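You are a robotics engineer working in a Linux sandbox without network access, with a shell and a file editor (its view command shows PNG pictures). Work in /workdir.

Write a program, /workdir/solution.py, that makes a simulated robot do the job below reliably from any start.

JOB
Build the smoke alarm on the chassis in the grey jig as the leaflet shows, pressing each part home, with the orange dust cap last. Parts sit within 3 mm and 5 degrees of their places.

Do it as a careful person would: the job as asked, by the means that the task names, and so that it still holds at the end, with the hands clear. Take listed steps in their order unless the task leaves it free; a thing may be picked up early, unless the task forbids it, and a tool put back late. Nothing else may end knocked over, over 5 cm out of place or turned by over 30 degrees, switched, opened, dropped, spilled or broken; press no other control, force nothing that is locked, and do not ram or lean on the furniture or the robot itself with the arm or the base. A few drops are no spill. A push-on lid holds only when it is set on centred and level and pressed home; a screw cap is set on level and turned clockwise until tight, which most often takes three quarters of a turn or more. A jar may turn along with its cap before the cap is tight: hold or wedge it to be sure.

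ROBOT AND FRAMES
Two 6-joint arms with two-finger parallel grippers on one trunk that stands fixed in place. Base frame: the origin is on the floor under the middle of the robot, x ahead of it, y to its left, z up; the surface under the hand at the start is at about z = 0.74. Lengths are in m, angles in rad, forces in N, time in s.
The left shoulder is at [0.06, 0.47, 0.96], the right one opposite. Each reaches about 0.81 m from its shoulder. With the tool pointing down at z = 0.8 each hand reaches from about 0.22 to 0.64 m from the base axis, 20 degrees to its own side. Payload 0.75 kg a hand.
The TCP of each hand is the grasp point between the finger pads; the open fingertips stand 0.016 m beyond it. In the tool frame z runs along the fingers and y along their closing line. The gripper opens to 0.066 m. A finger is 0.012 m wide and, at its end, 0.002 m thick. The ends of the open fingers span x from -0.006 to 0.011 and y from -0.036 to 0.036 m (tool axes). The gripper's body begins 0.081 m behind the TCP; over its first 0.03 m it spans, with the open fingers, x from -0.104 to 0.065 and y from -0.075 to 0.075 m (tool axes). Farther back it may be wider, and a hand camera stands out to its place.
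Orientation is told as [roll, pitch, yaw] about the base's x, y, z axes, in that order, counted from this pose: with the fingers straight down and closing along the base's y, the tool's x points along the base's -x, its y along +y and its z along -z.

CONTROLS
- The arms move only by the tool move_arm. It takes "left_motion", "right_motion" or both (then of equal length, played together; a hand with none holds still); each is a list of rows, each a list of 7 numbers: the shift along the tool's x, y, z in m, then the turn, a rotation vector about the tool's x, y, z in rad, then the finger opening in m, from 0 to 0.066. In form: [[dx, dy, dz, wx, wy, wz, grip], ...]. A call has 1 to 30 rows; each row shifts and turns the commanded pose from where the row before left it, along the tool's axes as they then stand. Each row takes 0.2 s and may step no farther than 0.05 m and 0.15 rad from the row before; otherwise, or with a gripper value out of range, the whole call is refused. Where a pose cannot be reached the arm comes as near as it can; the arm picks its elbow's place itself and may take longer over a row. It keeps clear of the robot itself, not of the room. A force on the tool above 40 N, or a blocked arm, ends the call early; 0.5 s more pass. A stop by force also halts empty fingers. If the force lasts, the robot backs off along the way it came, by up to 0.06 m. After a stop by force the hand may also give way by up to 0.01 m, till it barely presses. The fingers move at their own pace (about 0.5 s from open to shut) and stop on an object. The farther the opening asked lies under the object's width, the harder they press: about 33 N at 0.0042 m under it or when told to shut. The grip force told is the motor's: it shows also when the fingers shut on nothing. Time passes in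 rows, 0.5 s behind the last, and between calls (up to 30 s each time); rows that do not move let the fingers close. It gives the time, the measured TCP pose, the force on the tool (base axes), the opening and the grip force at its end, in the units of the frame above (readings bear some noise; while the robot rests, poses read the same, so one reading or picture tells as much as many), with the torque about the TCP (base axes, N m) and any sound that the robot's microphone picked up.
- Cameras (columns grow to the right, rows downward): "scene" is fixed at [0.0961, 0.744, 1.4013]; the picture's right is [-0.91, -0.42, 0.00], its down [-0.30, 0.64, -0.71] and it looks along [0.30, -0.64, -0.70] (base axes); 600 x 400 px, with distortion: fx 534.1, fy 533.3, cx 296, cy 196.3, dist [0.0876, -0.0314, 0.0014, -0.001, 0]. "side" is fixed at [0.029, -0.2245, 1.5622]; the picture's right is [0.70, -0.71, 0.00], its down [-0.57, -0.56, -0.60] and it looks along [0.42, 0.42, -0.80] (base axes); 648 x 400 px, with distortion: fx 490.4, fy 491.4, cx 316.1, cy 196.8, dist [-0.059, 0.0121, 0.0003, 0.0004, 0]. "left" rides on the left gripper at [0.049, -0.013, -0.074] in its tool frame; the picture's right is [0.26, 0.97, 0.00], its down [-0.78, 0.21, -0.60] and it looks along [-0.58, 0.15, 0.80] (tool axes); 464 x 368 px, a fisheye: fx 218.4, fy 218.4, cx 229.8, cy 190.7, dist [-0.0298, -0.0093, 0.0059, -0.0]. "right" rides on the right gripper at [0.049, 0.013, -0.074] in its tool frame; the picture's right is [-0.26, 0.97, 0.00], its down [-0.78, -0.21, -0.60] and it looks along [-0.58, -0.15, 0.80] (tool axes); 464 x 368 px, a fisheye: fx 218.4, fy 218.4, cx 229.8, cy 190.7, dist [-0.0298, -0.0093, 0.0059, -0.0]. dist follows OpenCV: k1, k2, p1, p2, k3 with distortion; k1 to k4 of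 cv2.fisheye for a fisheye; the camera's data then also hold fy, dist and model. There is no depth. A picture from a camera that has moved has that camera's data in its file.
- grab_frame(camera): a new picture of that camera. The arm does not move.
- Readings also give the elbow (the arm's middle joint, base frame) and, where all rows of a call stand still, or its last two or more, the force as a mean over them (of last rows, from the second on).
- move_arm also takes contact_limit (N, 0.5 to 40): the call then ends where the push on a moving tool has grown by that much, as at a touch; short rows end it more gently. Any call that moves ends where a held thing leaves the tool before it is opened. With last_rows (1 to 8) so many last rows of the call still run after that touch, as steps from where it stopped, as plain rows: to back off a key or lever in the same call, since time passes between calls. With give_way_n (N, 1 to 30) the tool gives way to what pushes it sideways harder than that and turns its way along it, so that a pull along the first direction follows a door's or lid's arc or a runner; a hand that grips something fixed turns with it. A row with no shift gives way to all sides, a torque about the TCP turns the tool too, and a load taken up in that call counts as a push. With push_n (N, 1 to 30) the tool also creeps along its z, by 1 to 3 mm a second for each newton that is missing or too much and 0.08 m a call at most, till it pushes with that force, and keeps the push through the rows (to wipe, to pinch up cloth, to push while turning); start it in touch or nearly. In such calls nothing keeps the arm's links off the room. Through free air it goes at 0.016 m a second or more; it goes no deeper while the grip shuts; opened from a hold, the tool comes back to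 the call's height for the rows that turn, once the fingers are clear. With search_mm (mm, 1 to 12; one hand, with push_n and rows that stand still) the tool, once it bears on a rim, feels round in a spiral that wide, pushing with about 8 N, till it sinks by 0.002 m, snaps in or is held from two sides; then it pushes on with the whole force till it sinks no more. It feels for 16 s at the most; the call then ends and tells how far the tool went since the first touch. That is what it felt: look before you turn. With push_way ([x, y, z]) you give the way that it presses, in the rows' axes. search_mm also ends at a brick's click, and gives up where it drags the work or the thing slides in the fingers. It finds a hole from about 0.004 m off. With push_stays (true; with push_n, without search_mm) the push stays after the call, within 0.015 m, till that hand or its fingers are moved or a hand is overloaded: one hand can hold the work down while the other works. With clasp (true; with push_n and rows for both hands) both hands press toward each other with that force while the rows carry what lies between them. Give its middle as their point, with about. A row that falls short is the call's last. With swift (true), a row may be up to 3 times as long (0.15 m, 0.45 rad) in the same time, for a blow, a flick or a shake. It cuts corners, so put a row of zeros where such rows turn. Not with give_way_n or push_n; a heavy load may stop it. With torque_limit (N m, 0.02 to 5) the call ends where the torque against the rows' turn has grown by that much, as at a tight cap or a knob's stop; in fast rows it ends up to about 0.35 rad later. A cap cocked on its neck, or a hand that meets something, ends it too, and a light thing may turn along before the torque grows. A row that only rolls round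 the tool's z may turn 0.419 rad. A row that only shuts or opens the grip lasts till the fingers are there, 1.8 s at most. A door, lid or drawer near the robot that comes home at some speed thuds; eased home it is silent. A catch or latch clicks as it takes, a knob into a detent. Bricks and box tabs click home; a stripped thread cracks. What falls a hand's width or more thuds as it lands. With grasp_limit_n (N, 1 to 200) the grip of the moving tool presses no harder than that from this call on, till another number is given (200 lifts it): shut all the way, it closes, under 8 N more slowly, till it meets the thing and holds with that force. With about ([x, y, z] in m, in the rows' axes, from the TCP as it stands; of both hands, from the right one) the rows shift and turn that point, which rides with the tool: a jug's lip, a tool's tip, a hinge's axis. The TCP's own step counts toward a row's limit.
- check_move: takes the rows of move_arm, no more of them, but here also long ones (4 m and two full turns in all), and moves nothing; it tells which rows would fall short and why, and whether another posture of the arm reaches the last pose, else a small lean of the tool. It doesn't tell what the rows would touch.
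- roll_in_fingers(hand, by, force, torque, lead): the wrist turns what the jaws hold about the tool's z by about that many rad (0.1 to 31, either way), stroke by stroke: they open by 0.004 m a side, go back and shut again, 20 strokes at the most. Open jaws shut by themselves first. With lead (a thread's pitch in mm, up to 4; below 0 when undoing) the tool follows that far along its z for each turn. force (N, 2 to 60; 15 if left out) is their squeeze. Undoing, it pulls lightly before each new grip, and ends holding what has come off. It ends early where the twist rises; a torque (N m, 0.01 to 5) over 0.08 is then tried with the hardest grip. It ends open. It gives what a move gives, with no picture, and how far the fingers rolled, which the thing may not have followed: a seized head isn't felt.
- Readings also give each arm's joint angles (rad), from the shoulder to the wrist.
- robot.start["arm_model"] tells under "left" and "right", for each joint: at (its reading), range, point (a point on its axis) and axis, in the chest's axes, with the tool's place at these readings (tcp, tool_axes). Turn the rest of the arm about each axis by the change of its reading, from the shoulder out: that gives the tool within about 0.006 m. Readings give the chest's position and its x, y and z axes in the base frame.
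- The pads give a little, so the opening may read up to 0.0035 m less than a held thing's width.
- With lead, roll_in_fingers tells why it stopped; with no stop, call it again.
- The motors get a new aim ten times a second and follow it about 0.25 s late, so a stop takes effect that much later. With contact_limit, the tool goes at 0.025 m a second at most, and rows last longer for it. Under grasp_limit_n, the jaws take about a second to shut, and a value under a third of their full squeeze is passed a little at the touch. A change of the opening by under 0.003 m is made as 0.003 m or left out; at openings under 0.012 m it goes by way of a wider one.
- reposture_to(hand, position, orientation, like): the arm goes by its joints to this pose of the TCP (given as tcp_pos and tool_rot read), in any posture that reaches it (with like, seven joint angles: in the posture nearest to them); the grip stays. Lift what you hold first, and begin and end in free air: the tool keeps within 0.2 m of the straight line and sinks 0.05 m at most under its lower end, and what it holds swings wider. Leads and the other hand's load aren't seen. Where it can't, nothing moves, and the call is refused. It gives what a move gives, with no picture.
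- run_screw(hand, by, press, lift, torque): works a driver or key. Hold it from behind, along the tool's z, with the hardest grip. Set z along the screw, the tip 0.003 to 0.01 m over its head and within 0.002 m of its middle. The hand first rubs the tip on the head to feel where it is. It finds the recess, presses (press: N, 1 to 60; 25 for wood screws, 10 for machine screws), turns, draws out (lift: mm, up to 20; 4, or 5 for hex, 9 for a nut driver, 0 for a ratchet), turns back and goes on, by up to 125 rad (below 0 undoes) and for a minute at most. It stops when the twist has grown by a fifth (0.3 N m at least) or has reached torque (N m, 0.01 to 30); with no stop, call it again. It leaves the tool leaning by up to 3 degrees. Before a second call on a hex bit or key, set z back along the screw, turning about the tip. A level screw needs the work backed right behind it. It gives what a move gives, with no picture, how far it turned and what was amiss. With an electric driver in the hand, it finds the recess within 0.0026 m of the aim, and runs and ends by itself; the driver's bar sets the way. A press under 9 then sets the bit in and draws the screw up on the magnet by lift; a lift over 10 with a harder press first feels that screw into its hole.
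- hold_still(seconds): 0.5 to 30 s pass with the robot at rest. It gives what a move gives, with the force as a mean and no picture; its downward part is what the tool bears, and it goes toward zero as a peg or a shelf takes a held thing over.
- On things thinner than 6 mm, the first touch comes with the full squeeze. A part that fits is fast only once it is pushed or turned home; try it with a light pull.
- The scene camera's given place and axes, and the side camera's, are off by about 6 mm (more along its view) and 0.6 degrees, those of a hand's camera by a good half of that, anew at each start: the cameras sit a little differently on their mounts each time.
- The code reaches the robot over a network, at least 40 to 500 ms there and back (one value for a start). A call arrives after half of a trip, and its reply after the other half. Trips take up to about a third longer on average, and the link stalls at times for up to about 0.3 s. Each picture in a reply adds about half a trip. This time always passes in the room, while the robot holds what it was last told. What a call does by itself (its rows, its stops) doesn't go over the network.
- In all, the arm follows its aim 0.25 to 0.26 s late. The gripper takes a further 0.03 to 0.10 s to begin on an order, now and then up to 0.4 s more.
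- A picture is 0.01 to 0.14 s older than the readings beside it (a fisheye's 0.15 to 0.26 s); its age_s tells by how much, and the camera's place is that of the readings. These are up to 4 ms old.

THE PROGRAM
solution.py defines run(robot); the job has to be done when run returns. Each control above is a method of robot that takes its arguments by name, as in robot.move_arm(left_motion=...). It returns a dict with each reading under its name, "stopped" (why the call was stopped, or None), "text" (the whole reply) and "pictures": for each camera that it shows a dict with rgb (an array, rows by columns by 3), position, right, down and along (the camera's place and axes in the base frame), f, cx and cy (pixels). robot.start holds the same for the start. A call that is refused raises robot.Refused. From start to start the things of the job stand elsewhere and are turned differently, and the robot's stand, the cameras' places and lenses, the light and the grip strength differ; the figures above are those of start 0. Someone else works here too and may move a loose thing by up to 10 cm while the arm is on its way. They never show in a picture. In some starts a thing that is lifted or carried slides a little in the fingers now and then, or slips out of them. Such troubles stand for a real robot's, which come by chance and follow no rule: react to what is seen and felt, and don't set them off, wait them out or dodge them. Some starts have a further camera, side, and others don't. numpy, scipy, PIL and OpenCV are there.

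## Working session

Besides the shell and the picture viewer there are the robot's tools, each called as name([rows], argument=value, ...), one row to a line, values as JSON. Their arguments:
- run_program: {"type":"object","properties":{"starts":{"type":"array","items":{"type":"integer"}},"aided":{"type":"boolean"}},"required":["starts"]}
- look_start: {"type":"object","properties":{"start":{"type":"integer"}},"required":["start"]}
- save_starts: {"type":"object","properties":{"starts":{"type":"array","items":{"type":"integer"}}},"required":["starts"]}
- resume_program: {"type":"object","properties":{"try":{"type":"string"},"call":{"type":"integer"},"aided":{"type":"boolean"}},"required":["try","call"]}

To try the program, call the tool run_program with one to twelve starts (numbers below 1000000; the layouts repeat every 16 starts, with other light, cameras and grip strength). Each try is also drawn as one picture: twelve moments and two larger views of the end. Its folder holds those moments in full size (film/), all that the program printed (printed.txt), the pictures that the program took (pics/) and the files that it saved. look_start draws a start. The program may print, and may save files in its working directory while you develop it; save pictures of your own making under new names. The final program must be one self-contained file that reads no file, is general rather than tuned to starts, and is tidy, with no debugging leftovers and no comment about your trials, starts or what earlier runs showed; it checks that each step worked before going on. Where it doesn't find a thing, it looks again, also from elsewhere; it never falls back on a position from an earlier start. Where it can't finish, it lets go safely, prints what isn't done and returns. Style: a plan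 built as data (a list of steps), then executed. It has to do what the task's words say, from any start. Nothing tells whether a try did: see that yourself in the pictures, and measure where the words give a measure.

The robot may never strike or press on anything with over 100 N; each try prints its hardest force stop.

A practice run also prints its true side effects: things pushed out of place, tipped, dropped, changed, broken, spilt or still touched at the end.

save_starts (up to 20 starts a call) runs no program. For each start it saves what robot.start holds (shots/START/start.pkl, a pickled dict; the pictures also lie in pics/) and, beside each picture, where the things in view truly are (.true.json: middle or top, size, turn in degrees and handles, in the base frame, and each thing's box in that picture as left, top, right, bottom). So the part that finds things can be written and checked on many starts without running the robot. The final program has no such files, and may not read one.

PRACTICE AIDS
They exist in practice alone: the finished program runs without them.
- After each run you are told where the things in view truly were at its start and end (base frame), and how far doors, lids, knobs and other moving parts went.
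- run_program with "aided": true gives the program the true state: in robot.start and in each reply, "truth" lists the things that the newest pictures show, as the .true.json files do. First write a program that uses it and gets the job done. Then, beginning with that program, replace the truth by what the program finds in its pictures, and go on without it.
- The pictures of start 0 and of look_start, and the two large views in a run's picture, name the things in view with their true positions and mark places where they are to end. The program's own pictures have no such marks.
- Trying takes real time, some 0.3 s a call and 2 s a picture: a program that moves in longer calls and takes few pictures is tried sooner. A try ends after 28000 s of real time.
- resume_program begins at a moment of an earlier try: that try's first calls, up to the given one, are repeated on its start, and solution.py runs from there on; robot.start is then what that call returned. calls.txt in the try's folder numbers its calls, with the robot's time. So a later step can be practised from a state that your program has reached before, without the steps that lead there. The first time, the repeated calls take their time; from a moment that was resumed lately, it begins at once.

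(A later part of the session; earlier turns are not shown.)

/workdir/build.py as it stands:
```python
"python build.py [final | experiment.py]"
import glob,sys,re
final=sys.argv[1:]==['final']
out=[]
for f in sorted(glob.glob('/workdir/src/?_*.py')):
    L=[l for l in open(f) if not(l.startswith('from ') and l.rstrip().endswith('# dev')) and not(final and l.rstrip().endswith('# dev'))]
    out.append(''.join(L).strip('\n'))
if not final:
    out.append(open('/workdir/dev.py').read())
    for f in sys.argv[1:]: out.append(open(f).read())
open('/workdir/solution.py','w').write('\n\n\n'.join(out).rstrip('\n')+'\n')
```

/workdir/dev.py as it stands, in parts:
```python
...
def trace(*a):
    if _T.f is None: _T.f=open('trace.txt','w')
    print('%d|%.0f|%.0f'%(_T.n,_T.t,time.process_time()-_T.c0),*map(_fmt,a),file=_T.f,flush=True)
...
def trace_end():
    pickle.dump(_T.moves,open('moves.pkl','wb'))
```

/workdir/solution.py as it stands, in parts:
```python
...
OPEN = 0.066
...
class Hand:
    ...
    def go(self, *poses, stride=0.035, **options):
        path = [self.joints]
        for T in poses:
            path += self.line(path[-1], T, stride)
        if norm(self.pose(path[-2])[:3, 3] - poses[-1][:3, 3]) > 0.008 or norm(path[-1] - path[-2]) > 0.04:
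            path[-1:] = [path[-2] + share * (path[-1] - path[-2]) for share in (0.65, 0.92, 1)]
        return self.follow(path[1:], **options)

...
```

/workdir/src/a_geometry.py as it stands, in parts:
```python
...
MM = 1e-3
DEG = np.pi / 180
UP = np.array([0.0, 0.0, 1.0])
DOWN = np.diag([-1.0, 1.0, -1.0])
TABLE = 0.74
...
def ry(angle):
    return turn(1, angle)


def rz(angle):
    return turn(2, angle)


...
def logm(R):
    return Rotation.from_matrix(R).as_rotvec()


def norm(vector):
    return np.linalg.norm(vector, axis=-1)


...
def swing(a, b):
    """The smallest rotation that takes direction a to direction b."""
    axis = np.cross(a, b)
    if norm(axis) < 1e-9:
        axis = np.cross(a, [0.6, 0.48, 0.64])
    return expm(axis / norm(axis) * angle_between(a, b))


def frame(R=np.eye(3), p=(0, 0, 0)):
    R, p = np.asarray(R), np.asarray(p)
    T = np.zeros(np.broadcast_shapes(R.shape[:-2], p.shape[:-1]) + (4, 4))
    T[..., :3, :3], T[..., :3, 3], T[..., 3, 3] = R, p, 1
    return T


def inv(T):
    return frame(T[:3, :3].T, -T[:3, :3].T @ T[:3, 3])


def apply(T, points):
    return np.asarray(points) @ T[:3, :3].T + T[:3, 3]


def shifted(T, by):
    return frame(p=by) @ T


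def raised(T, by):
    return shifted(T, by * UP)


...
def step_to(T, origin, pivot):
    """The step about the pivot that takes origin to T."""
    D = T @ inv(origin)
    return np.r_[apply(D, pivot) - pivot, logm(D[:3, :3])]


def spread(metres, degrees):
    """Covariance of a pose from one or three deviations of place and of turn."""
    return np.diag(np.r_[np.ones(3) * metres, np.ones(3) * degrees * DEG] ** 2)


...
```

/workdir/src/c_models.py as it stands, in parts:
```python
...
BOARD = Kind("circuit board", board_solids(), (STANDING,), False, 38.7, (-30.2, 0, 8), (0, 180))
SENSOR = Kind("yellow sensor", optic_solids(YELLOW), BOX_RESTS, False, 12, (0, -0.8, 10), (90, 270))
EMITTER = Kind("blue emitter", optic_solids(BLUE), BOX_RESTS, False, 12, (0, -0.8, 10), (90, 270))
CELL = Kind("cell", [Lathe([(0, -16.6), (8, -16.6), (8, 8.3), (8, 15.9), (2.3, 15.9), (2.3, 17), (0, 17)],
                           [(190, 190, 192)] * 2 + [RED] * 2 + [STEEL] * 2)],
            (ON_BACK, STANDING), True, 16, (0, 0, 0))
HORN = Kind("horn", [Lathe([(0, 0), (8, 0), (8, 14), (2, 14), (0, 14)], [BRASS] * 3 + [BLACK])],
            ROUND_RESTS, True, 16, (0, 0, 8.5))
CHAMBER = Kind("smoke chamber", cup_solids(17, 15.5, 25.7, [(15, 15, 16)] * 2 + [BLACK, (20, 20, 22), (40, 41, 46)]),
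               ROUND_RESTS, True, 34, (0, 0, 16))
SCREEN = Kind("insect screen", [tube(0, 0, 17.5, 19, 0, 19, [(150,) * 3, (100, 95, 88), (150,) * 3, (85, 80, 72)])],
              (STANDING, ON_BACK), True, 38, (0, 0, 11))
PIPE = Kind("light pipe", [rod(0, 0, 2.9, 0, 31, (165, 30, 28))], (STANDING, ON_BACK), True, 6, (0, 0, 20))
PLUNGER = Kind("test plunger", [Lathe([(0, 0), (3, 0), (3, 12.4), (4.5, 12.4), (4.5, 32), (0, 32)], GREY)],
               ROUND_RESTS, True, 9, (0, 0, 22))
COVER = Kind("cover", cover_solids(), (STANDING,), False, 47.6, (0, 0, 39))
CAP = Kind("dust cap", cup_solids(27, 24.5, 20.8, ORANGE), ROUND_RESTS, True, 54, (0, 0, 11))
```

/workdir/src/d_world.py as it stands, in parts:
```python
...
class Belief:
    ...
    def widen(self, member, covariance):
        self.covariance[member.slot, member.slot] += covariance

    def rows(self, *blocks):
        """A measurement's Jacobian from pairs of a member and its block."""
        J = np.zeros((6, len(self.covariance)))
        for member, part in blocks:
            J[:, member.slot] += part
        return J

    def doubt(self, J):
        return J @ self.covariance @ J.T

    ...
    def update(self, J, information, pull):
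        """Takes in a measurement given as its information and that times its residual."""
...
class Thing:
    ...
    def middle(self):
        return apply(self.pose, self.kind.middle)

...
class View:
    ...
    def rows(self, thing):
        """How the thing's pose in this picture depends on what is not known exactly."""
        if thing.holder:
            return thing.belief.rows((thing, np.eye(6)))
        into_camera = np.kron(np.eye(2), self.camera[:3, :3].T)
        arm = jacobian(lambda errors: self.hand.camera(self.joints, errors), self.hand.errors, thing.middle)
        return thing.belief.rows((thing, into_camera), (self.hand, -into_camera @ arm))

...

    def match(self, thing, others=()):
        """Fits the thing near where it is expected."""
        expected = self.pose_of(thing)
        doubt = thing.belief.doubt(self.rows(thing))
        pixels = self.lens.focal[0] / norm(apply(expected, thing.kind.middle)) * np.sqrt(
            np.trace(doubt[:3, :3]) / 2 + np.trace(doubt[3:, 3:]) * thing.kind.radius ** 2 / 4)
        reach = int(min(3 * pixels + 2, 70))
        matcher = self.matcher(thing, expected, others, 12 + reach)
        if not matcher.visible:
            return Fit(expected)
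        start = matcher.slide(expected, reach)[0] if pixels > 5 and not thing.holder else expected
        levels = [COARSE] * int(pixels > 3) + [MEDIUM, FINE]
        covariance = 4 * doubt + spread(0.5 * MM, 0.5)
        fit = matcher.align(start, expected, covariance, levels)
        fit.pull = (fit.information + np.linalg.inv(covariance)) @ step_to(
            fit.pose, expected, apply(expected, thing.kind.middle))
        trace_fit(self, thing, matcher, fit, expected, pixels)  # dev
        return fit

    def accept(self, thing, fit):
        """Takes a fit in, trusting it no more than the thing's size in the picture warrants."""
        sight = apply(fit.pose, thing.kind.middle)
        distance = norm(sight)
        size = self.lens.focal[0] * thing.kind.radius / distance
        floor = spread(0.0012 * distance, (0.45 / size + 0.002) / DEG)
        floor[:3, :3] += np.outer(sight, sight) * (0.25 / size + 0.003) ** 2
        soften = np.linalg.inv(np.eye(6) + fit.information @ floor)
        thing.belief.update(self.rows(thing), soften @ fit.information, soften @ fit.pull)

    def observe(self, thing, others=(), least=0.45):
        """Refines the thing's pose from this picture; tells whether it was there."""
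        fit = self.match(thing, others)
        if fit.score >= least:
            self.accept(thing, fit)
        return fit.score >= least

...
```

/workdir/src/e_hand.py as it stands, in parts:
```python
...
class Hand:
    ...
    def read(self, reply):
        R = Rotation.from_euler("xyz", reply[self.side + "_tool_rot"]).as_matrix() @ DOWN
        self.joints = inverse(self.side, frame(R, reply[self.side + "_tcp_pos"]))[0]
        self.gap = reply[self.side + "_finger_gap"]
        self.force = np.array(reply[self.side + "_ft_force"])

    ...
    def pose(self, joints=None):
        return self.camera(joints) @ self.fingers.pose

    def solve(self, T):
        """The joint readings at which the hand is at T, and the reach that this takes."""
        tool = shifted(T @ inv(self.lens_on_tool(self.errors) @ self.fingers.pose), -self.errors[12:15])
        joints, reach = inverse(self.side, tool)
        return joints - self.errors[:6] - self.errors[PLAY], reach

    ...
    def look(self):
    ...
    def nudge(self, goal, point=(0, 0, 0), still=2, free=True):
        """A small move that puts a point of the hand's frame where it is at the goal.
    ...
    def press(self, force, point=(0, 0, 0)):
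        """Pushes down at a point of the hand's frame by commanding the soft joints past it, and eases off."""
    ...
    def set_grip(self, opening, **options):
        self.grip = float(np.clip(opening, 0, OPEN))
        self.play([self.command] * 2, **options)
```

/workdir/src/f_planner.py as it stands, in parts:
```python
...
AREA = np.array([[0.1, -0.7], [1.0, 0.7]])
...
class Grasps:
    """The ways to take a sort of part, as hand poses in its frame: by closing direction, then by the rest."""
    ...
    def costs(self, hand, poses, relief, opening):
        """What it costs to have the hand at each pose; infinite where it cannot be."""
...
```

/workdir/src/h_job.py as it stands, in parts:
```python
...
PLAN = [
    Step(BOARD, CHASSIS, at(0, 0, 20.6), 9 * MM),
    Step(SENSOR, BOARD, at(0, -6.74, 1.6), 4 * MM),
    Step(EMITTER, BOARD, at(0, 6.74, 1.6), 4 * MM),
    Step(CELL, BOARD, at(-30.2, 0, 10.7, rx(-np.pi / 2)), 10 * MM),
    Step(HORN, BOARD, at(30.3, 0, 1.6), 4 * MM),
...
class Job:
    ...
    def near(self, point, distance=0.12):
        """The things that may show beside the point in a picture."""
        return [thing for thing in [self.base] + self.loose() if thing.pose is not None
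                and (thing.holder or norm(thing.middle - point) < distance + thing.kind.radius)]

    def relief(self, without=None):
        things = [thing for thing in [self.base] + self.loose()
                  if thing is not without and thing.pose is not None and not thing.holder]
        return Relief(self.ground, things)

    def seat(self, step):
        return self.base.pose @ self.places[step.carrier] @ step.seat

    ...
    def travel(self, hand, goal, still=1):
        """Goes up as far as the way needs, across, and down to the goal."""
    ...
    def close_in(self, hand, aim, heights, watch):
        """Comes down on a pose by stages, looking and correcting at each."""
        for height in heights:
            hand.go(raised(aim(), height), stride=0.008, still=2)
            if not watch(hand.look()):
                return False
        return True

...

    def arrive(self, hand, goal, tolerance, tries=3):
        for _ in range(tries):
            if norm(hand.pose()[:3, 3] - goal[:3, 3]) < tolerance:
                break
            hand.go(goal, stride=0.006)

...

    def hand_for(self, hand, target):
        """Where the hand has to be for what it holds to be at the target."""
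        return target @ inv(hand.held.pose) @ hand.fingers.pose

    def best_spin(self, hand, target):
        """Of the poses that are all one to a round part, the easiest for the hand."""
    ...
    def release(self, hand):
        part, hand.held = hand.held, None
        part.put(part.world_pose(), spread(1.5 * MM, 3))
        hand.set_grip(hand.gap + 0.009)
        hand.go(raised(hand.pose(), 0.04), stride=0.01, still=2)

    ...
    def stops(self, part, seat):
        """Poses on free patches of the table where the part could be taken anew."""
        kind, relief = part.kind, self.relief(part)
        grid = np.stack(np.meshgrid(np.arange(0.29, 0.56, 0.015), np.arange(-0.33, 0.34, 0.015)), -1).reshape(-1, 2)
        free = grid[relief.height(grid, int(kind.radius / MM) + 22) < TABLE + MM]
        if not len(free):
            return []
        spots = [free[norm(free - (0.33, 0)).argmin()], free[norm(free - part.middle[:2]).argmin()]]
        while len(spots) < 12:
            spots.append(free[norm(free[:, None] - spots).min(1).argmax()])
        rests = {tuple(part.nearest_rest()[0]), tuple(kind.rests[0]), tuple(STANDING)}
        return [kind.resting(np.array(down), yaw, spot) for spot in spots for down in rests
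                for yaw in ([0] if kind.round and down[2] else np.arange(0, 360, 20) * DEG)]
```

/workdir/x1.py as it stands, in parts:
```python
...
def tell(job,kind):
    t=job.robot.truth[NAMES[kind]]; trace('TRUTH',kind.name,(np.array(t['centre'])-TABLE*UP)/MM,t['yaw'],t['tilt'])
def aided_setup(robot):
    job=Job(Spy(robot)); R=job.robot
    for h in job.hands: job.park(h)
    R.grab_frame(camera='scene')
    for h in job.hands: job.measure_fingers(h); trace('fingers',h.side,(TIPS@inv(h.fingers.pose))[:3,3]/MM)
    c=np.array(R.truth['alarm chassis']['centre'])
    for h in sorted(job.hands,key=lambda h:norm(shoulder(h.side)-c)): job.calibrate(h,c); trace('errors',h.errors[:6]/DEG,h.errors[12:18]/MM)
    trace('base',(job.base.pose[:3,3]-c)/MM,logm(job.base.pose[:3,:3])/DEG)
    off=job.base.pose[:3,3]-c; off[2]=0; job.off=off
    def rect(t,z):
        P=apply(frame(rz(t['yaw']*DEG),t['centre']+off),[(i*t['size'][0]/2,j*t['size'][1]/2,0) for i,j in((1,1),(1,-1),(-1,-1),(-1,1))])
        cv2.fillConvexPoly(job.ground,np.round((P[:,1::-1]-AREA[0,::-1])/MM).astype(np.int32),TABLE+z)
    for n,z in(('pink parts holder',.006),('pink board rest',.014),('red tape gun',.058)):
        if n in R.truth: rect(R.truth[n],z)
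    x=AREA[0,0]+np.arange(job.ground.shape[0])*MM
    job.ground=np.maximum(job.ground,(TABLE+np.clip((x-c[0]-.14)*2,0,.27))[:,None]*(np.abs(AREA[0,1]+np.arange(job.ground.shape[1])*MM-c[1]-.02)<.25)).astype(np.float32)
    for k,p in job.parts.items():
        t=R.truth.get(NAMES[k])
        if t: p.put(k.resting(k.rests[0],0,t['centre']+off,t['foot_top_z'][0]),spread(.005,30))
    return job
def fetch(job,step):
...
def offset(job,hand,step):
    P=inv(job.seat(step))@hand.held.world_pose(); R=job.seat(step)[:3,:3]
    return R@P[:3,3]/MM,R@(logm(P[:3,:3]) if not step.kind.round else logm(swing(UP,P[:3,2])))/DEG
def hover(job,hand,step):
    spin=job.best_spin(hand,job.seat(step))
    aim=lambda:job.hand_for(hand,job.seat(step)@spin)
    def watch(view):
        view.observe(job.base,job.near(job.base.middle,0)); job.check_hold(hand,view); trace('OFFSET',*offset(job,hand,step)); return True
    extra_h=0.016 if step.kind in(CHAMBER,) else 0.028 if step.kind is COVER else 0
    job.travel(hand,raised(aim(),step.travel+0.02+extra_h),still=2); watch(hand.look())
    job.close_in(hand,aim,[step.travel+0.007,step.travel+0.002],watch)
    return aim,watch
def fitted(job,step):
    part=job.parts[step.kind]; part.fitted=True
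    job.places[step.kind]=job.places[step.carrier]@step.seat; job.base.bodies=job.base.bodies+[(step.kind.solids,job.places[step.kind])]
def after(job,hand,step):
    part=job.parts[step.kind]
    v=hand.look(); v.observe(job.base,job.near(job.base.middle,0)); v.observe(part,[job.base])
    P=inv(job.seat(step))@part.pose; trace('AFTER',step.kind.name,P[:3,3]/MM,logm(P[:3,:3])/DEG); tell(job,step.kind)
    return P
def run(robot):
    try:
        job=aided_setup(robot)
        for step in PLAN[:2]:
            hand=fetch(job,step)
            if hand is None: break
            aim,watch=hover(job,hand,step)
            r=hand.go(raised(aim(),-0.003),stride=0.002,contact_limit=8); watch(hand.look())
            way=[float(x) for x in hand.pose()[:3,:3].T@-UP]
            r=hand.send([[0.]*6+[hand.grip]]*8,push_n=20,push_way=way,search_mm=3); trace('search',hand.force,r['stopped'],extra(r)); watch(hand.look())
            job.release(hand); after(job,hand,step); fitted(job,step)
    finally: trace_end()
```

```bash
cd /workdir; python - <<'E'
s=open('src/h_job.py').read()
a=s.index('    def arrive('); b=s.index('    def hand_for(')
s=s[:a]+'''    def steer(self, hand, goal, point=(0, 0, 0), free=True):
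        step = step_to(goal, hand.pose(), apply(hand.pose(), point))
        if norm(step[:2]) > 4 * MM or norm(step[3:5]) > 1.5 * DEG:
            return hand.go(goal, stride=0.006, still=2)
        return hand.nudge(goal, point, free=free)

    def arrive(self, hand, goal, tolerance, tries=3):
        for _ in range(tries):
            if norm(hand.pose()[:3, 3] - goal[:3, 3]) < tolerance:
                break
            self.steer(hand, goal)

    def check_hold(self, hand, view):
        """Tells whether the part is still in the fingers, and follows it if it has slid."""
        part, others = hand.held, self.near(hand.pose()[:3, 3])
        axes = np.kron(np.eye(2), hand.fingers.pose[:3, :3])
        slide = axes @ spread([MM, 0.15 * MM, MM], [1, 4, 1]) @ axes.T
        fit = view.match(part, others, slide)
        if fit.score >= 0.3:
            if view.surprise(part, fit) > 9:
                self.belief.widen(part, slide)
                trace("SLID", view.surprise(part, fit))  # dev
            view.accept(part, fit)
        trace("in hand", apply(inv(hand.fingers.pose) @ part.pose, np.array(part.kind.pinch) * MM) / MM, (inv(hand.fingers.pose) @ part.pose)[:3, 2])  # dev
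        return fit.score >= 0.3

'''+s[b:]
s=s.replace("hand.go(raised(aim(), height), stride=0.008, still=2)","self.steer(hand, raised(aim(), height))")
s=s.replace("np.arange(-0.33, 0.34, 0.015)), -1).reshape(-1, 2)","self.base.middle[1] + np.arange(-0.24, 0.25, 0.015)), -1).reshape(-1, 2)")
open('src/h_job.py','w').write(s)
s=open('src/d_world.py').read()
s=s.replace('''    def match(self, thing, others=()):''','''    def match(self, thing, others=(), leeway=0):''')
s=s.replace("doubt = thing.belief.doubt(self.rows(thing))\n","doubt = thing.belief.doubt(self.rows(thing)) + leeway\n")
a=s.index('    def accept('); b=s.index('    def observe(')
s=s[:a]+'''    def evidence(self, thing, fit):
        """A fit as a measurement, trusted no more than the thing's size in the picture warrants."""
        sight = apply(fit.pose, thing.kind.middle)
        distance = norm(sight)
        size = self.lens.focal[0] * thing.kind.radius / distance
        floor = spread(0.0012 * distance, (0.45 / size + 0.002) / DEG)
        floor[:3, :3] += np.outer(sight, sight) * (0.25 / size + 0.003) ** 2
        soften = np.linalg.inv(np.eye(6) + fit.information @ floor * (4 if thing is self.hand.held else 1))
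        return self.rows(thing), soften @ fit.information, soften @ fit.pull

    def surprise(self, thing, fit):
        return thing.belief.surprise(*self.evidence(thing, fit))

    def accept(self, thing, fit):
        thing.belief.update(*self.evidence(thing, fit))

'''+s[b:]
open('src/d_world.py','w').write(s)
s=open('x1.py').read()
a=s.index('def hover(')
s=s[:a]+'''def fitted(job,step):
    part=job.parts[step.kind]; part.fitted=True
    job.places[step.kind]=job.places[step.carrier]@step.seat; job.base.bodies=job.base.bodies+[(step.kind.solids,job.places[step.kind])]
def after(job,hand,step):
    part=job.parts[step.kind]; job.belief.widen(part,spread(1*MM,2))
    v=hand.look(); v.observe(job.base,job.near(job.base.middle,0)); ok=v.observe(part,[job.base])
    P=inv(job.seat(step))@part.pose; R=job.seat(step)[:3,:3]; trace('AFTER',step.kind.name,ok,R@P[:3,3]/MM,(logm(P[:3,:3]) if not step.kind.round else logm(swing(UP,P[:3,2])))/DEG); tell(job,step.kind)
    return (R@P[:3,3])/MM
def insert(job,hand,step):
    spin=job.best_spin(hand,job.seat(step))
    aim=lambda:job.hand_for(hand,job.seat(step)@spin)
    foot=lambda:(inv(hand.fingers.pose)@hand.held.pose)[:3,3]
    def watch(tag=''):
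        view=hand.look(); view.observe(job.base,job.near(job.base.middle,0)); job.check_hold(hand,view); o=offset(job,hand,step); trace('OFFSET'+tag,*o); return o
    extra_h=0.016 if step.kind in(CHAMBER,) else 0.028 if step.kind is COVER else 0
    job.travel(hand,raised(aim(),step.travel+0.02+extra_h),still=2); watch()
    job.steer(hand,raised(aim(),step.travel+0.007+extra_h),foot()); watch()
    for off in ((0,0),(0,0),(.7,0),(-.7,0),(0,.7),(0,-.7)):
        off=np.r_[off,0]*MM
        for k in range(6):
            job.steer(hand,raised(shifted(aim(),off),step.travel+(0.0035 if k==0 else 0.002)),foot()); o=watch()
            if norm(o[0][:2]-off[:2]/MM)<0.4 and o[0][2]<step.travel/MM+3.7 and norm(o[1])<2: break
        hand.nudge(raised(shifted(aim(),off),step.travel-0.003),foot(),free=False); o=watch(' touch')
        if o[0][2]<step.travel/MM-1.5 or step.travel<.005:
            hand.nudge(raised(hand.pose(),-o[0][2]*MM-0.002),foot(),free=False); o=watch(' down')
        if o[0][2]<min(step.travel/MM-1.2,3.5): break
        hand.nudge(raised(hand.pose(),0.008),foot(),free=False)
    hand.press(12,foot()); watch(' p12'); hand.press(25,foot()); watch(' p25')
TOP={BOARD:(0,0,5.5),SENSOR:(0,0,16),EMITTER:(0,0,16),CELL:(0,-8,0),HORN:(0,0,14),CHAMBER:(0,0,25.7),SCREEN:(0,0,19),PIPE:(0,0,31),PLUNGER:(0,0,32),COVER:(0,0,49),CAP:(0,0,20.8)}
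def tip_press(job,hand,step):
    part=job.parts[step.kind]; point=lambda:apply(part.pose,np.array(TOP[step.kind])*MM)
    spin,lean=np.meshgrid(np.arange(0,360,15)*DEG,np.arange(-22.5,23,7.5)*DEG); R=(rz(spin)@ry(lean)@DOWN).reshape(-1,3,3)
    gap=0.0345 if step.kind is SCREEN else 0
    P=frame(R,point()+0.002*UP); c=Grasps(step.kind).costs(hand,P,job.relief(),gap)+3*(lean.ravel()/.3)**2+.2*norm(hand.solve(P)[0]-hand.joints); R=R[c.argmin()]
    hand.set_grip(gap); job.travel(hand,frame(R,point()+0.012*UP),still=2); hand.look().observe(job.base,job.near(job.base.middle,0))
    job.arrive(hand,frame(R,point()+0.004*UP),0.8*MM); hand.nudge(frame(R,point()-0.002*UP),free=False)
    for f in (10,20,30): hand.press(f); trace('tip at',(hand.pose()[:3,3]-point())/MM)
    hand.go(raised(hand.pose(),0.035),stride=0.01); hand.set_grip(OPEN)
def run(robot):
    try:
        job=aided_setup(robot)
        for step in PLAN:
            hand=fetch(job,step)
            if hand is None: break
            insert(job,hand,step)
            job.release(hand); o=after(job,hand,step)
            if norm(o[:2])>3: break
            tip_press(job,hand,step); o=after(job,hand,step); fitted(job,step)
            if o[2]>3.5: break
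    finally: trace_end()
'''
s=s.replace("    for k,p in job.parts.items():\n        t=R.truth.get","    job.ground[:,:int((c[1]-.44-AREA[0,1])/MM)]=TABLE+.065\n    for k,p in job.parts.items():\n        t=R.truth.get")
open('x1.py','w').write(s)
E
python build.py x1.py; python -c "import solution"; cat > tg.sh <<'E'
#!/bin/bash
# tg.sh run_start pattern [width]
grep -E "$2" runs/$1/trace.txt | cut -c1-${3:-170}
E
chmod +x tg.sh
```

```text
(no output)
```

run_program(starts=[13,11,8], aided=true)

```text
start 13: the program ran to its end; ended at 258 s after 162 calls; force stops 1, the hardest at 40 N; side effects: none; picture: runs/010_start13/film.png
truly, at the start (base frame, m): insect screen middle [0.411, 0.015, 0.755], turned 156.0 degrees; test plunger middle [0.436, 0.225, 0.756], turned 157.0 degrees; red light pipe middle [0.41, -0.046, 0.761], turned 90.0 degrees; small circuit board middle [0.342, 0.131, 0.747], turned 173.0 degrees; blue light emitter middle [0.419, 0.302, 0.744], turned -99.0 degrees; yellow light sensor middle [0.419, 0.124, 0.744], turned -101.0 degrees; lithium cell middle [0.281, -0.04, 0.748], turned 41.0 degrees; brass horn middle [0.434, -0.104, 0.747], turned 82.0 degrees; smoke chamber middle [0.603, -0.074, 0.753], turned 162.0 degrees; alarm cover middle [0.528, 0.314, 0.764], turned 147.0 degrees; orange dust cap middle [0.364, 0.375, 0.75], turned 103.0 degrees; pink board rest middle [0.325, 0.27, 0.747], turned -90.0 degrees; pink parts holder middle [0.44, -0.015, 0.747], turned -90.0 degrees; alarm chassis middle [0.52, 0.14, 0.758], turned -90.0 degrees; red tape gun middle [0.473, 0.512, 0.769], turned 5.0 degrees; alarm leaflet middle [0.766, 0.194, 0.873], turned -90.0 degrees
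truly, at the end (base frame, m): insect screen middle [0.411, 0.015, 0.755], turned 156.0 degrees; test plunger middle [0.436, 0.225, 0.756], turned 157.0 degrees; red light pipe middle [0.41, -0.046, 0.761], turned 90.0 degrees; small circuit board middle [0.52, 0.141, 0.767], turned -91.0 degrees; blue light emitter middle [0.419, 0.302, 0.744], turned -99.0 degrees; yellow light sensor middle [0.513, 0.14, 0.771], turned 91.0 degrees; lithium cell middle [0.281, -0.04, 0.748], turned 41.0 degrees; brass horn middle [0.434, -0.104, 0.747], turned 82.0 degrees; smoke chamber middle [0.603, -0.074, 0.753], turned 162.0 degrees; alarm cover middle [0.528, 0.314, 0.764], turned 147.0 degrees; orange dust cap middle [0.364, 0.375, 0.75], turned 103.0 degrees; alarm chassis middle [0.52, 0.14, 0.758], turned -90.0 degrees; pink parts holder middle [0.44, -0.015, 0.747], turned -90.0 degrees; pink board rest middle [0.325, 0.27, 0.747], turned -90.0 degrees; main circuit board middle [0.465, -0.415, 0.769], turned -90.0 degrees; alarm leaflet middle [0.766, 0.194, 0.873], turned -90.0 degrees
truly, parts that move: brown shipping carton right bottom flap turns from 90 (shut) to 0 (open) degrees: -0 at the start, -0 to -0 on the way, -0 at the end; brown shipping carton right wall turns from 90 (shut) to 0 (open) degrees: 2 at the start, 2 to 2 on the way, 2 at the end

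start 11: the program ran to its end; ended at 528 s after 345 calls; force stops 5, the hardest at 40 N; side effects: none; picture: runs/010_start11/film.png
truly, at the start (base frame, m): insect screen middle [0.496, -0.142, 0.753], turned 157.0 degrees; test plunger middle [0.32, 0.118, 0.756], turned 27.0 degrees; red light pipe middle [0.39, -0.099, 0.761], turned 89.0 degrees; small circuit board middle [0.361, 0.302, 0.747], turned 97.0 degrees; blue light emitter middle [0.337, 0.198, 0.744], turned 124.0 degrees; yellow light sensor middle [0.236, 0.113, 0.744], turned 38.0 degrees; lithium cell middle [0.373, 0.123, 0.748], turned -81.0 degrees; brass horn middle [0.564, 0.156, 0.747], turned -35.0 degrees; smoke chamber middle [0.581, 0.04, 0.753], turned 174.0 degrees; alarm cover middle [0.547, 0.242, 0.764], turned -86.0 degrees; orange dust cap middle [0.306, 0.056, 0.75], turned 18.0 degrees; pink parts holder middle [0.421, -0.068, 0.747], turned -91.0 degrees; pink board rest middle [0.275, 0.22, 0.747], turned -90.0 degrees; alarm chassis middle [0.47, 0.09, 0.758], turned -90.0 degrees; standby battery middle [0.525, -0.42, 0.771], turned -88.0 degrees; main circuit board middle [0.415, -0.465, 0.769], turned -90.0 degrees
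truly, at the end (base frame, m): insect screen middle [0.496, -0.142, 0.753], turned 157.0 degrees; test plunger middle [0.32, 0.118, 0.756], turned 27.0 degrees; red light pipe middle [0.39, -0.099, 0.761], turned 89.0 degrees; small circuit board middle [0.47, 0.091, 0.767], turned -92.0 degrees; blue light emitter middle [0.49, 0.082, 0.768], turned 131.0 degrees; yellow light sensor middle [0.463, 0.091, 0.77], turned 90.0 degrees; lithium cell middle [0.373, 0.123, 0.748], turned -81.0 degrees; brass horn middle [0.564, 0.156, 0.747], turned -35.0 degrees; smoke chamber middle [0.581, 0.04, 0.753], turned 174.0 degrees; alarm cover middle [0.547, 0.242, 0.764], turned -86.0 degrees; orange dust cap middle [0.32, 0.042, 0.75], turned 16.0 degrees; alarm chassis middle [0.47, 0.09, 0.758], turned -90.0 degrees; pink parts holder middle [0.421, -0.068, 0.747], turned -91.0 degrees; main circuit board middle [0.415, -0.465, 0.769], turned -90.0 degrees; alarm leaflet middle [0.72, 0.103, 0.873], turned -89.0 degrees; pink board rest middle [0.275, 0.22, 0.747], turned -90.0 degrees
truly, parts that move: brown shipping carton right bottom flap turns from 90 (shut) to 0 (open) degrees: -0 at the start, -0 to -0 on the way, -0 at the end

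start 8: the program ran to its end; ended at 265 s after 147 calls; force stops 0; side effects: none; picture: runs/010_start8/film.png
truly, at the start (base frame, m): insect screen middle [0.632, -0.163, 0.749], turned 74.0 degrees; test plunger middle [0.397, -0.093, 0.756], turned -58.0 degrees; red light pipe middle [0.422, -0.23, 0.761], turned 84.0 degrees; small circuit board middle [0.307, -0.042, 0.747], turned -97.0 degrees; blue light emitter middle [0.387, -0.035, 0.744], turned 148.0 degrees; yellow light sensor middle [0.299, -0.206, 0.744], turned 99.0 degrees; lithium cell middle [0.38, -0.313, 0.748], turned 89.0 degrees; brass horn middle [0.326, -0.136, 0.748], turned 85.0 degrees; smoke chamber middle [0.414, 0.022, 0.753], turned 180.0 degrees; alarm cover middle [0.577, 0.119, 0.764], turned 178.0 degrees; orange dust cap middle [0.395, 0.096, 0.75], turned -74.0 degrees; pink parts holder middle [0.455, -0.202, 0.747], turned -96.0 degrees; pink board rest middle [0.325, 0.07, 0.747], turned -90.0 degrees; alarm chassis middle [0.52, -0.06, 0.758], turned -90.0 degrees; standby battery middle [0.575, -0.57, 0.771], turned -88.0 degrees; main circuit board middle [0.465, -0.615, 0.769], turned -90.0 degrees
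truly, at the end (base frame, m): insect screen middle [0.643, -0.155, 0.749], turned 79.0 degrees; test plunger middle [0.397, -0.093, 0.756], turned -58.0 degrees; red light pipe middle [0.483, -0.278, 0.761], turned 99.0 degrees; small circuit board middle [0.52, -0.06, 0.767], turned -91.0 degrees; blue light emitter middle [0.387, -0.035, 0.744], turned 148.0 degrees; yellow light sensor middle [0.464, -0.281, 0.752], turned -105.0 degrees; lithium cell middle [0.372, -0.325, 0.747], turned 90.0 degrees; brass horn middle [0.326, -0.136, 0.748], turned 85.0 degrees; smoke chamber middle [0.414, 0.022, 0.753], turned 180.0 degrees; alarm cover middle [0.577, 0.119, 0.764], turned 178.0 degrees; orange dust cap middle [0.395, 0.096, 0.75], turned -74.0 degrees; pink parts holder middle [0.511, -0.248, 0.747], turned -88.0 degrees; alarm chassis middle [0.519, -0.061, 0.758], turned -90.0 degrees; red tape gun middle [0.474, 0.312, 0.769], turned 5.0 degrees; brown shipping carton right bottom flap middle [0.338, 0.54, 0.745], turned to -0.0 degrees (shut 90.0, open 0.0); brown shipping carton back bottom flap middle [0.334, 0.575, 0.752], turned to 0.0 degrees (shut 90.0, open 0.0)
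truly, parts that move: brown shipping carton right bottom flap turns from 90 (shut) to 0 (open) degrees: -0 at the start, -0 to -0 on the way, -0 at the end; brown shipping carton back bottom flap turns from 90 (shut) to 0 (open) degrees: 0 at the start, 0 to 0 on the way, 0 at the end; brown shipping carton right wall turns from 90 (shut) to 0 (open) degrees: 2 at the start, 2 to 2 on the way, 2 at the end; brown shipping carton back wall turns from 90 (shut) to 0 (open) degrees: 178 at the start, 178 to 178 on the way, 178 at the end
```

```bash
cd /workdir; ./tg.sh 010_start13 'OFFSET|AFTER|TRUTH|press|REPLY|plan|SLID|tip at|gripped|fail|found' 330; echo; ./tg.sh 010_start11 'OFFSET [a-z]|AFTER|TRUTH|press|REPLY|plan|SLID|tip at|gripped|fail|found' 200
```

```text
16|84|9 TRUTH circuit board [342 131 7] 173 0
16|84|9 plan circuit board left cost 4.05 0.76 via -1 lean 14.77
17|93|9 pick failed
19|101|11 TRUTH circuit board [372 171 7] 176 0
19|101|11 plan circuit board left cost 4.05 0.76 via -1 lean 14.78
22|112|11 gripped 38.2 hand in part [-29.17 -0.02 7.73]
25|121|12 OFFSET [-0.42 -0.48 29.19] [0.27 -0.14 0.01]
26|123|13 OFFSET [2.03 -0.2 16.52] [0.43 -0.58 0.45]
27|125|13 OFFSET [0.34 -0.54 11.54] [0.12 -0.23 -0.24]
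28|127|13 OFFSET [-0.6 0.48 11.07] [0.32 -0.02 -0.29]
29|129|13 OFFSET [-0.93 0.77 9.42] [0.24 0.18 0.03]
30|131|14 OFFSET [1.1 -0.23 12.33] [-0.04 -0.38 0.13]
31|132|14 OFFSET [1.44 0.03 12.5] [-0.06 -0.54 0.04]
32|134|15 OFFSET [1.31 0.3 12.14] [0.04 -0.52 0.06]
33|137|15 OFFSET touch [1.95 -0.26 9.22] [-0.37 -0.71 0.21]
34|141|15 OFFSET [2.23 1.45 14.45] [-0.18 -0.73 0.26]
35|143|16 OFFSET [1.08 0.03 12.81] [-0.49 -0.57 0.15]
36|144|16 OFFSET [0.61 0.69 11.14] [-0.22 -0.66 0.08]
37|146|16 OFFSET [-0.69 -0.19 10.51] [-0.04 -0.74 -0.18]
38|148|17 OFFSET [-0.9 0.23 9.27] [-0.33 -0.24 0.16]
39|150|17 OFFSET [1.3 -0.17 10.09] [-0.46 -0.72 0.1]
40|152|18 OFFSET touch [-1.05 1.33 4.7] [-0.13 -0.29 0.11]
41|154|18 OFFSET down [0.18 -0.46 3.19] [-0.58 -0.74 -0.03]
41|157|18 press 12 [8 -8.7 14.3]
42|159|19 SLID 12.91
42|159|19 OFFSET p12 [-0.44 0.52 1.21] [-2.83 -0.17 -1.29]
42|162|19 press 25 [5.6 -9.9 23.2]
43|164|19 SLID 88.86
43|164|19 OFFSET p25 [-1.17 2.11 -2.41] [-6.31 -0.84 -3.83]
44|168|20 AFTER circuit board True [-0.01 -0.4 1.4] [-0.15 -1.52 -1.09]
44|168|20 TRUTH circuit board [519 141 29] -92 0
45|181|20 press 10 [0.8 0.5 13.2]
45|183|20 tip at [2.03 0.09 -1.04]
45|185|20 REPLY heard: snap [left joints allow a turn about the tool's z of heard]
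45|185|20 press 20 [-2.8 0.6 19.6]
45|187|20 tip at [2.09 0.31 -2.16]
45|189|20 press 30 [-0.2 0.2 30]
45|191|20 tip at [3.14 -0.16 -2.17]
46|194|21 AFTER circuit board True [-0.06 -0.87 2.11] [-0.25 0.83 -0.63]
46|194|21 TRUTH circuit board [520 141 27] -91 0
48|202|22 TRUTH yellow sensor [419 124 4] -101 90
48|202|23 plan yellow sensor left cost 16.93 5.13 via -1 lean 44.95
51|217|23 gripped 10.8 hand in part [-0.64 -1.41 9.4]
54|228|24 OFFSET [-2.25 1.75 22.85] [-0.11 0.61 0.29]
55|230|24 OFFSET [0.73 -0.35 11.74] [-0.61 -0.29 -0.24]
56|232|24 OFFSET [0.23 -1.36 7.54] [-0.18 -0.39 -0.28]
57|234|24 OFFSET [-1.07 0.05 5.2] [0.39 0.46 0.21]
58|235|25 OFFSET [-0.53 0.01 6.06] [0.84 0.74 0.08]
59|237|25 OFFSET [0.79 -1.1 8.04] [0.31 0.55 0.18]
60|239|25 OFFSET [0.32 0.72 6.81] [0.73 1.11 0.41]
61|241|26 OFFSET [0.87 0.01 6.6] [1.14 1.11 -0.23]
62|243|26 OFFSET touch [-1.28 -0.41 1.25] [1.27 1.35 0.41]
63|245|26 OFFSET down [-0.59 -0.55 0.52] [0.9 1.34 0.62]
63|248|26 press 12 [6.6 -2.4 14.6]
64|250|27 OFFSET p12 [-1.49 -0.44 0.53] [-2.19 3.01 3.32]
64|252|27 REPLY stops so far: 1, the hardest at 40 N / stopped in row 10 (left hand): the force on the tool passed its limit at 40 N (the readings are from after the stop); the commanded pose is now the measured one [left joints allow a turn about the tool's z of stops so far]
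64|252|27 press 25 [0.3 -1 2]
64|254|27 REPLY stops so far: 1, the hardest at 40 N [left joints allow a turn about the tool's z of stops so far]
65|254|27 OFFSET p25 [-14.07 -3.23 -8.47] [-7.37 7.72 8.61]
65|256|27 REPLY stops so far: 1, the hardest at 40 N [left joints allow a turn about the tool's z of stops so far]
65|258|27 REPLY stops so far: 1, the hardest at 40 N [left joints allow a turn about the tool's z of stops so far]
66|258|28 AFTER yellow sensor False [-14.06 -3.23 -8.47] [-7.74 -7.34 8.62]
66|258|28 TRUTH yellow sensor [513 140 31] 91 0

16|88|10 TRUTH circuit board [361 302 7] 97 0
16|88|10 plan circuit board left cost 4.13 0.77 via -1 lean 14.77
19|100|11 gripped 38.4 hand in part [-28.93 0.46 6.93]
30|126|15 OFFSET touch [1.36 -0.68 6.06] [-0.35 -0.23 -0.21]
31|129|16 OFFSET down [4.77 -3.14 5.54] [-1.5 -0.98 0.1]
38|144|18 OFFSET touch [-0.86 -1.62 6.51] [-0.32 -0.14 -0.26]
39|147|19 OFFSET down [0.09 -2.79 2.65] [-0.73 -0.41 -0.25]
39|150|19 press 12 [0.9 -4.5 14.9]
40|151|19 OFFSET p12 [-0.2 0.21 2.24] [0.82 -1.82 -2.29]
40|155|19 press 25 [8.8 -13.3 21.6]
41|156|20 SLID 111.38
41|156|20 OFFSET p25 [-1.6 0.8 -0.48] [-2.16 -1.01 -3.89]
42|160|20 AFTER circuit board True [-0.31 -0.06 3.03] [0.02 -1.04 -1.86]
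42|160|20 TRUTH circuit board [469 91 29] -92 0
43|174|20 press 10 [1 -0.8 9.7]
43|175|20 tip at [1.86 -1.43 -1.47]
43|178|20 REPLY heard: snap [left joints allow a turn about the tool's z of heard]
43|178|20 press 20 [3.6 -4.5 19.9]
43|179|20 tip at [1.87 -0.91 -2.98]
43|182|20 press 30 [4.8 -5.2 28.8]
43|183|20 tip at [3.55 -2.36 -2.66]
44|186|21 AFTER circuit board True [-0.58 -0.95 3.31] [-1.98 2.38 -1.2]
44|186|21 TRUTH circuit board [470 91 27] -92 0
46|197|22 TRUTH yellow sensor [236 113 4] 38 90
46|197|23 plan yellow sensor left cost 15.35 2.57 via 233 lean 37.56
49|214|23 gripped 11 hand in part [0.56 -1.66 10.04]
55|239|24 TRUTH yellow sensor [416 327 8] 159 0
55|239|24 plan yellow sensor left cost 0.18 0.12 via -1 lean 0.08
58|253|25 gripped 10.6 hand in part [-0.78 -2.22 7.13]
69|275|28 SLID 4.19
69|275|28 OFFSET touch [-0.36 0.92 2.9] [0.48 5.75 0.2]
70|277|28 OFFSET down [-1.23 0.04 2.07] [0.51 5.88 0.1]
70|280|28 press 12 [-5.5 2.5 12.7]
71|282|28 OFFSET p12 [-1.26 0.03 0.97] [0.76 5.83 -0.09]
71|285|28 REPLY heard: snap [left joints allow a turn about the tool's z of heard]
71|285|28 press 25 [-4.3 3.6 24.8]
72|286|29 OFFSET p25 [-1.26 0.29 -0.18] [1.54 5.39 -0.48]
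73|290|29 AFTER yellow sensor True [-0.98 0.85 -0.81] [-4.07 2.55 0.76]
73|290|29 TRUTH yellow sensor [464 90 30] 90 0
74|303|29 press 10 [-4.1 4.2 13.2]
74|304|29 tip at [0.81 -1.82 1.09]
74|307|30 press 20 [-2.5 1.6 22.2]
74|308|30 tip at [0.9 -1.72 0.89]
74|311|30 press 30 [-3.6 3.7 28.9]
74|312|30 tip at [0.91 -1.91 1.19]
75|316|30 AFTER yellow sensor True [-0.88 1.13 -1.07] [-3.34 3.38 1.23]
75|316|30 TRUTH yellow sensor [464 90 30] 90 0
77|325|31 TRUTH blue emitter [337 198 4] 124 90
77|325|32 plan blue emitter left cost 17.78 0.09 via 424 lean 0.08
80|340|32 gripped 10.6 hand in part [-0.24 1.64 9.41]
86|363|34 TRUTH blue emitter [358 316 4] 20 90
86|363|34 plan blue emitter left cost 10.66 6.05 via -1 lean 52.52
89|376|35 gripped 10.6 hand in part [1.29 -1.43 10.57]
93|391|35 SLID 2.91
94|393|36 SLID 4.13
95|396|36 SLID 4.74
97|400|36 SLID 3.15
99|404|37 SLID 6.35
100|407|37 SLID 3.72
100|407|37 OFFSET touch [2.39 -4.52 18.38] [0.33 -5.04 -1.17]
100|410|37 REPLY stops so far: 1, the hardest at 40 N / stopped in row 10 (left hand): the force on the tool passed its limit at 40 N (the readings are from after the stop); the commanded pose is now 
101|410|38 OFFSET down [4.11 -10.19 23.87] [0.24 -6.61 -2.88]
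101|412|38 REPLY stops so far: 1, the hardest at 40 N [left joints allow a turn about the tool's z of stops so far]
101|415|38 REPLY stops so far: 1, the hardest at 40 N [left joints allow a turn about the tool's z of stops so far]
102|417|38 REPLY stops so far: 1, the hardest at 40 N [left joints allow a turn about the tool's z of stops so far]
103|419|38 REPLY stops so far: 1, the hardest at 40 N [left joints allow a turn about the tool's z of stops so far]
104|421|39 REPLY stops so far: 1, the hardest at 40 N [left joints allow a turn about the tool's z of stops so far]
105|423|39 REPLY stops so far: 1, the hardest at 40 N [left joints allow a turn about the tool's z of stops so far]
106|425|40 REPLY stops so far: 1, the hardest at 40 N [left joints allow a turn about the tool's z of stops so far]
107|427|40 REPLY stops so far: 1, the hardest at 40 N [left joints allow a turn about the tool's z of stops so far]
108|427|40 OFFSET touch [2.88 -1.59 10.43] [0.23 -0.25 -0.08]
108|430|40 REPLY stops so far: 1, the hardest at 40 N [left joints allow a turn about the tool's z of stops so far]
109|430|40 OFFSET down [4.6 -6.41 12.83] [0.26 -1.1 -1.29]
109|432|40 REPLY stops so far: 1, the hardest at 40 N [left joints allow a turn about the tool's z of stops so far]
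109|434|40 REPLY stops so far: 1, the hardest at 40 N [left joints allow a turn about the tool's z of stops so far]
110|436|41 REPLY stops so far: 1, the hardest at 40 N [left joints allow a turn about the tool's z of stops so far]
111|439|41 REPLY stops so far: 1, the hardest at 40 N [left joints allow a turn about the tool's z of stops so far]
112|441|41 REPLY stops so far: 1, the hardest at 40 N [left joints allow a turn about the tool's z of stops so far]
113|443|42 REPLY stops so far: 1, the hardest at 40 N [left joints allow a turn about the tool's z of stops so far]
114|446|42 REPLY stops so far: 1, the hardest at 40 N [left joints allow a turn about the tool's z of stops so far]
115|448|43 REPLY stops so far: 2, the hardest at 40 N / stopped in row 6 (left hand): the force on the tool passed its limit at 40 N (the readings are from after the stop); the commanded pose is now t
116|448|43 OFFSET touch [3.45 -3.08 13.46] [0.81 0.57 0.12]
116|451|43 REPLY stops so far: 2, the hardest at 40 N [left joints allow a turn about the tool's z of stops so far]
117|451|43 OFFSET down [7.83 -10.3 15.29] [-0.69 -0.58 -0.35]
117|454|43 REPLY stops so far: 2, the hardest at 40 N [left joints allow a turn about the tool's z of stops so far]
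117|456|43 REPLY stops so far: 2, the hardest at 40 N [left joints allow a turn about the tool's z of stops so far]
118|458|44 REPLY stops so far: 2, the hardest at 40 N [left joints allow a turn about the tool's z of stops so far]
119|460|44 REPLY stops so far: 2, the hardest at 40 N [left joints allow a turn about the tool's z of stops so far]
120|462|44 REPLY stops so far: 2, the hardest at 40 N [left joints allow a turn about the tool's z of stops so far]
121|464|45 REPLY stops so far: 2, the hardest at 40 N [left joints allow a turn about the tool's z of stops so far]
122|466|45 REPLY stops so far: 2, the hardest at 40 N [left joints allow a turn about the tool's z of stops so far]
123|469|45 REPLY stops so far: 2, the hardest at 40 N [left joints allow a turn about the tool's z of stops so far]
124|469|45 OFFSET touch [3.06 -4.59 14.61] [0.21 -0.48 -0.35]
124|471|45 REPLY stops so far: 3, the hardest at 40 N / stopped in row 6 (left hand): the force on the tool passed its limit at 40 N (the readings are from after the stop); the commanded pose is now t
125|471|46 OFFSET down [4.73 -9.61 18.52] [0.32 -1.29 -1.37]
125|474|46 REPLY stops so far: 3, the hardest at 40 N [left joints allow a turn about the tool's z of stops so far]
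125|476|46 REPLY stops so far: 3, the hardest at 40 N [left joints allow a turn about the tool's z of stops so far]
126|478|46 REPLY stops so far: 3, the hardest at 40 N [left joints allow a turn about the tool's z of stops so far]
127|480|47 REPLY stops so far: 3, the hardest at 40 N [left joints allow a turn about the tool's z of stops so far]
128|482|47 REPLY stops so far: 3, the hardest at 40 N [left joints allow a turn about the tool's z of stops so far]
129|484|47 REPLY stops so far: 3, the hardest at 40 N [left joints allow a turn about the tool's z of stops so far]
130|486|47 REPLY stops so far: 3, the hardest at 40 N [left joints allow a turn about the tool's z of stops so far]
131|489|48 REPLY stops so far: 3, the hardest at 40 N [left joints allow a turn about the tool's z of stops so far]
132|489|48 OFFSET touch [2.1 -5.03 15.4] [-0.37 -0.46 -0.28]
132|492|48 REPLY stops so far: 4, the hardest at 40 N / stopped in row 5 (left hand): the force on the tool passed its limit at 40 N (the readings are from after the stop); the commanded pose is now t
133|492|48 OFFSET down [2.88 -6.95 19.18] [-0.03 -1.06 -0.7]
133|494|48 REPLY stops so far: 4, the hardest at 40 N [left joints allow a turn about the tool's z of stops so far]
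133|496|48 REPLY stops so far: 4, the hardest at 40 N [left joints allow a turn about the tool's z of stops so far]
134|498|49 REPLY stops so far: 4, the hardest at 40 N [left joints allow a turn about the tool's z of stops so far]
135|500|49 REPLY stops so far: 4, the hardest at 40 N [left joints allow a turn about the tool's z of stops so far]
136|503|49 REPLY stops so far: 4, the hardest at 40 N [left joints allow a turn about the tool's z of stops so far]
137|505|50 REPLY stops so far: 4, the hardest at 40 N [left joints allow a turn about the tool's z of stops so far]
138|507|50 REPLY stops so far: 4, the hardest at 40 N [left joints allow a turn about the tool's z of stops so far]
139|510|50 REPLY stops so far: 4, the hardest at 40 N [left joints allow a turn about the tool's z of stops so far]
140|510|50 OFFSET touch [1.75 -5.03 13.8] [-0.17 0.06 -0.25]
140|512|50 REPLY stops so far: 5, the hardest at 40 N / stopped in row 6 (left hand): the force on the tool passed its limit at 40 N (the readings are from after the stop); the commanded pose is now t
141|512|51 OFFSET down [2.33 -7.25 17.55] [0.17 -0.5 -0.86]
141|515|51 REPLY stops so far: 5, the hardest at 40 N [left joints allow a turn about the tool's z of stops so far]
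141|518|51 REPLY stops so far: 5, the hardest at 40 N [left joints allow a turn about the tool's z of stops so far]
141|518|51 press 12 [1 2.1 9.8]
141|519|51 REPLY stops so far: 5, the hardest at 40 N [left joints allow a turn about the tool's z of stops so far]
142|519|51 OFFSET p12 [-6.78 -3.26 13.95] [-4.46 4.14 4.14]
142|522|51 REPLY stops so far: 5, the hardest at 40 N [left joints allow a turn about the tool's z of stops so far]
142|522|51 press 25 [14.2 -3.5 33.1]
142|524|51 REPLY stops so far: 5, the hardest at 40 N [left joints allow a turn about the tool's z of stops so far]
143|524|51 OFFSET p25 [-5.83 -3.54 15.52] [-13.98 9.75 11.41]
143|525|51 REPLY stops so far: 5, the hardest at 40 N [left joints allow a turn about the tool's z of stops so far]
143|528|51 REPLY stops so far: 5, the hardest at 40 N [left joints allow a turn about the tool's z of stops so far]
144|528|52 AFTER blue emitter False [-5.83 -3.54 15.53] [-9.83 -14.01 11.25]
144|528|52 TRUTH blue emitter [490 82 28] 131 99
```

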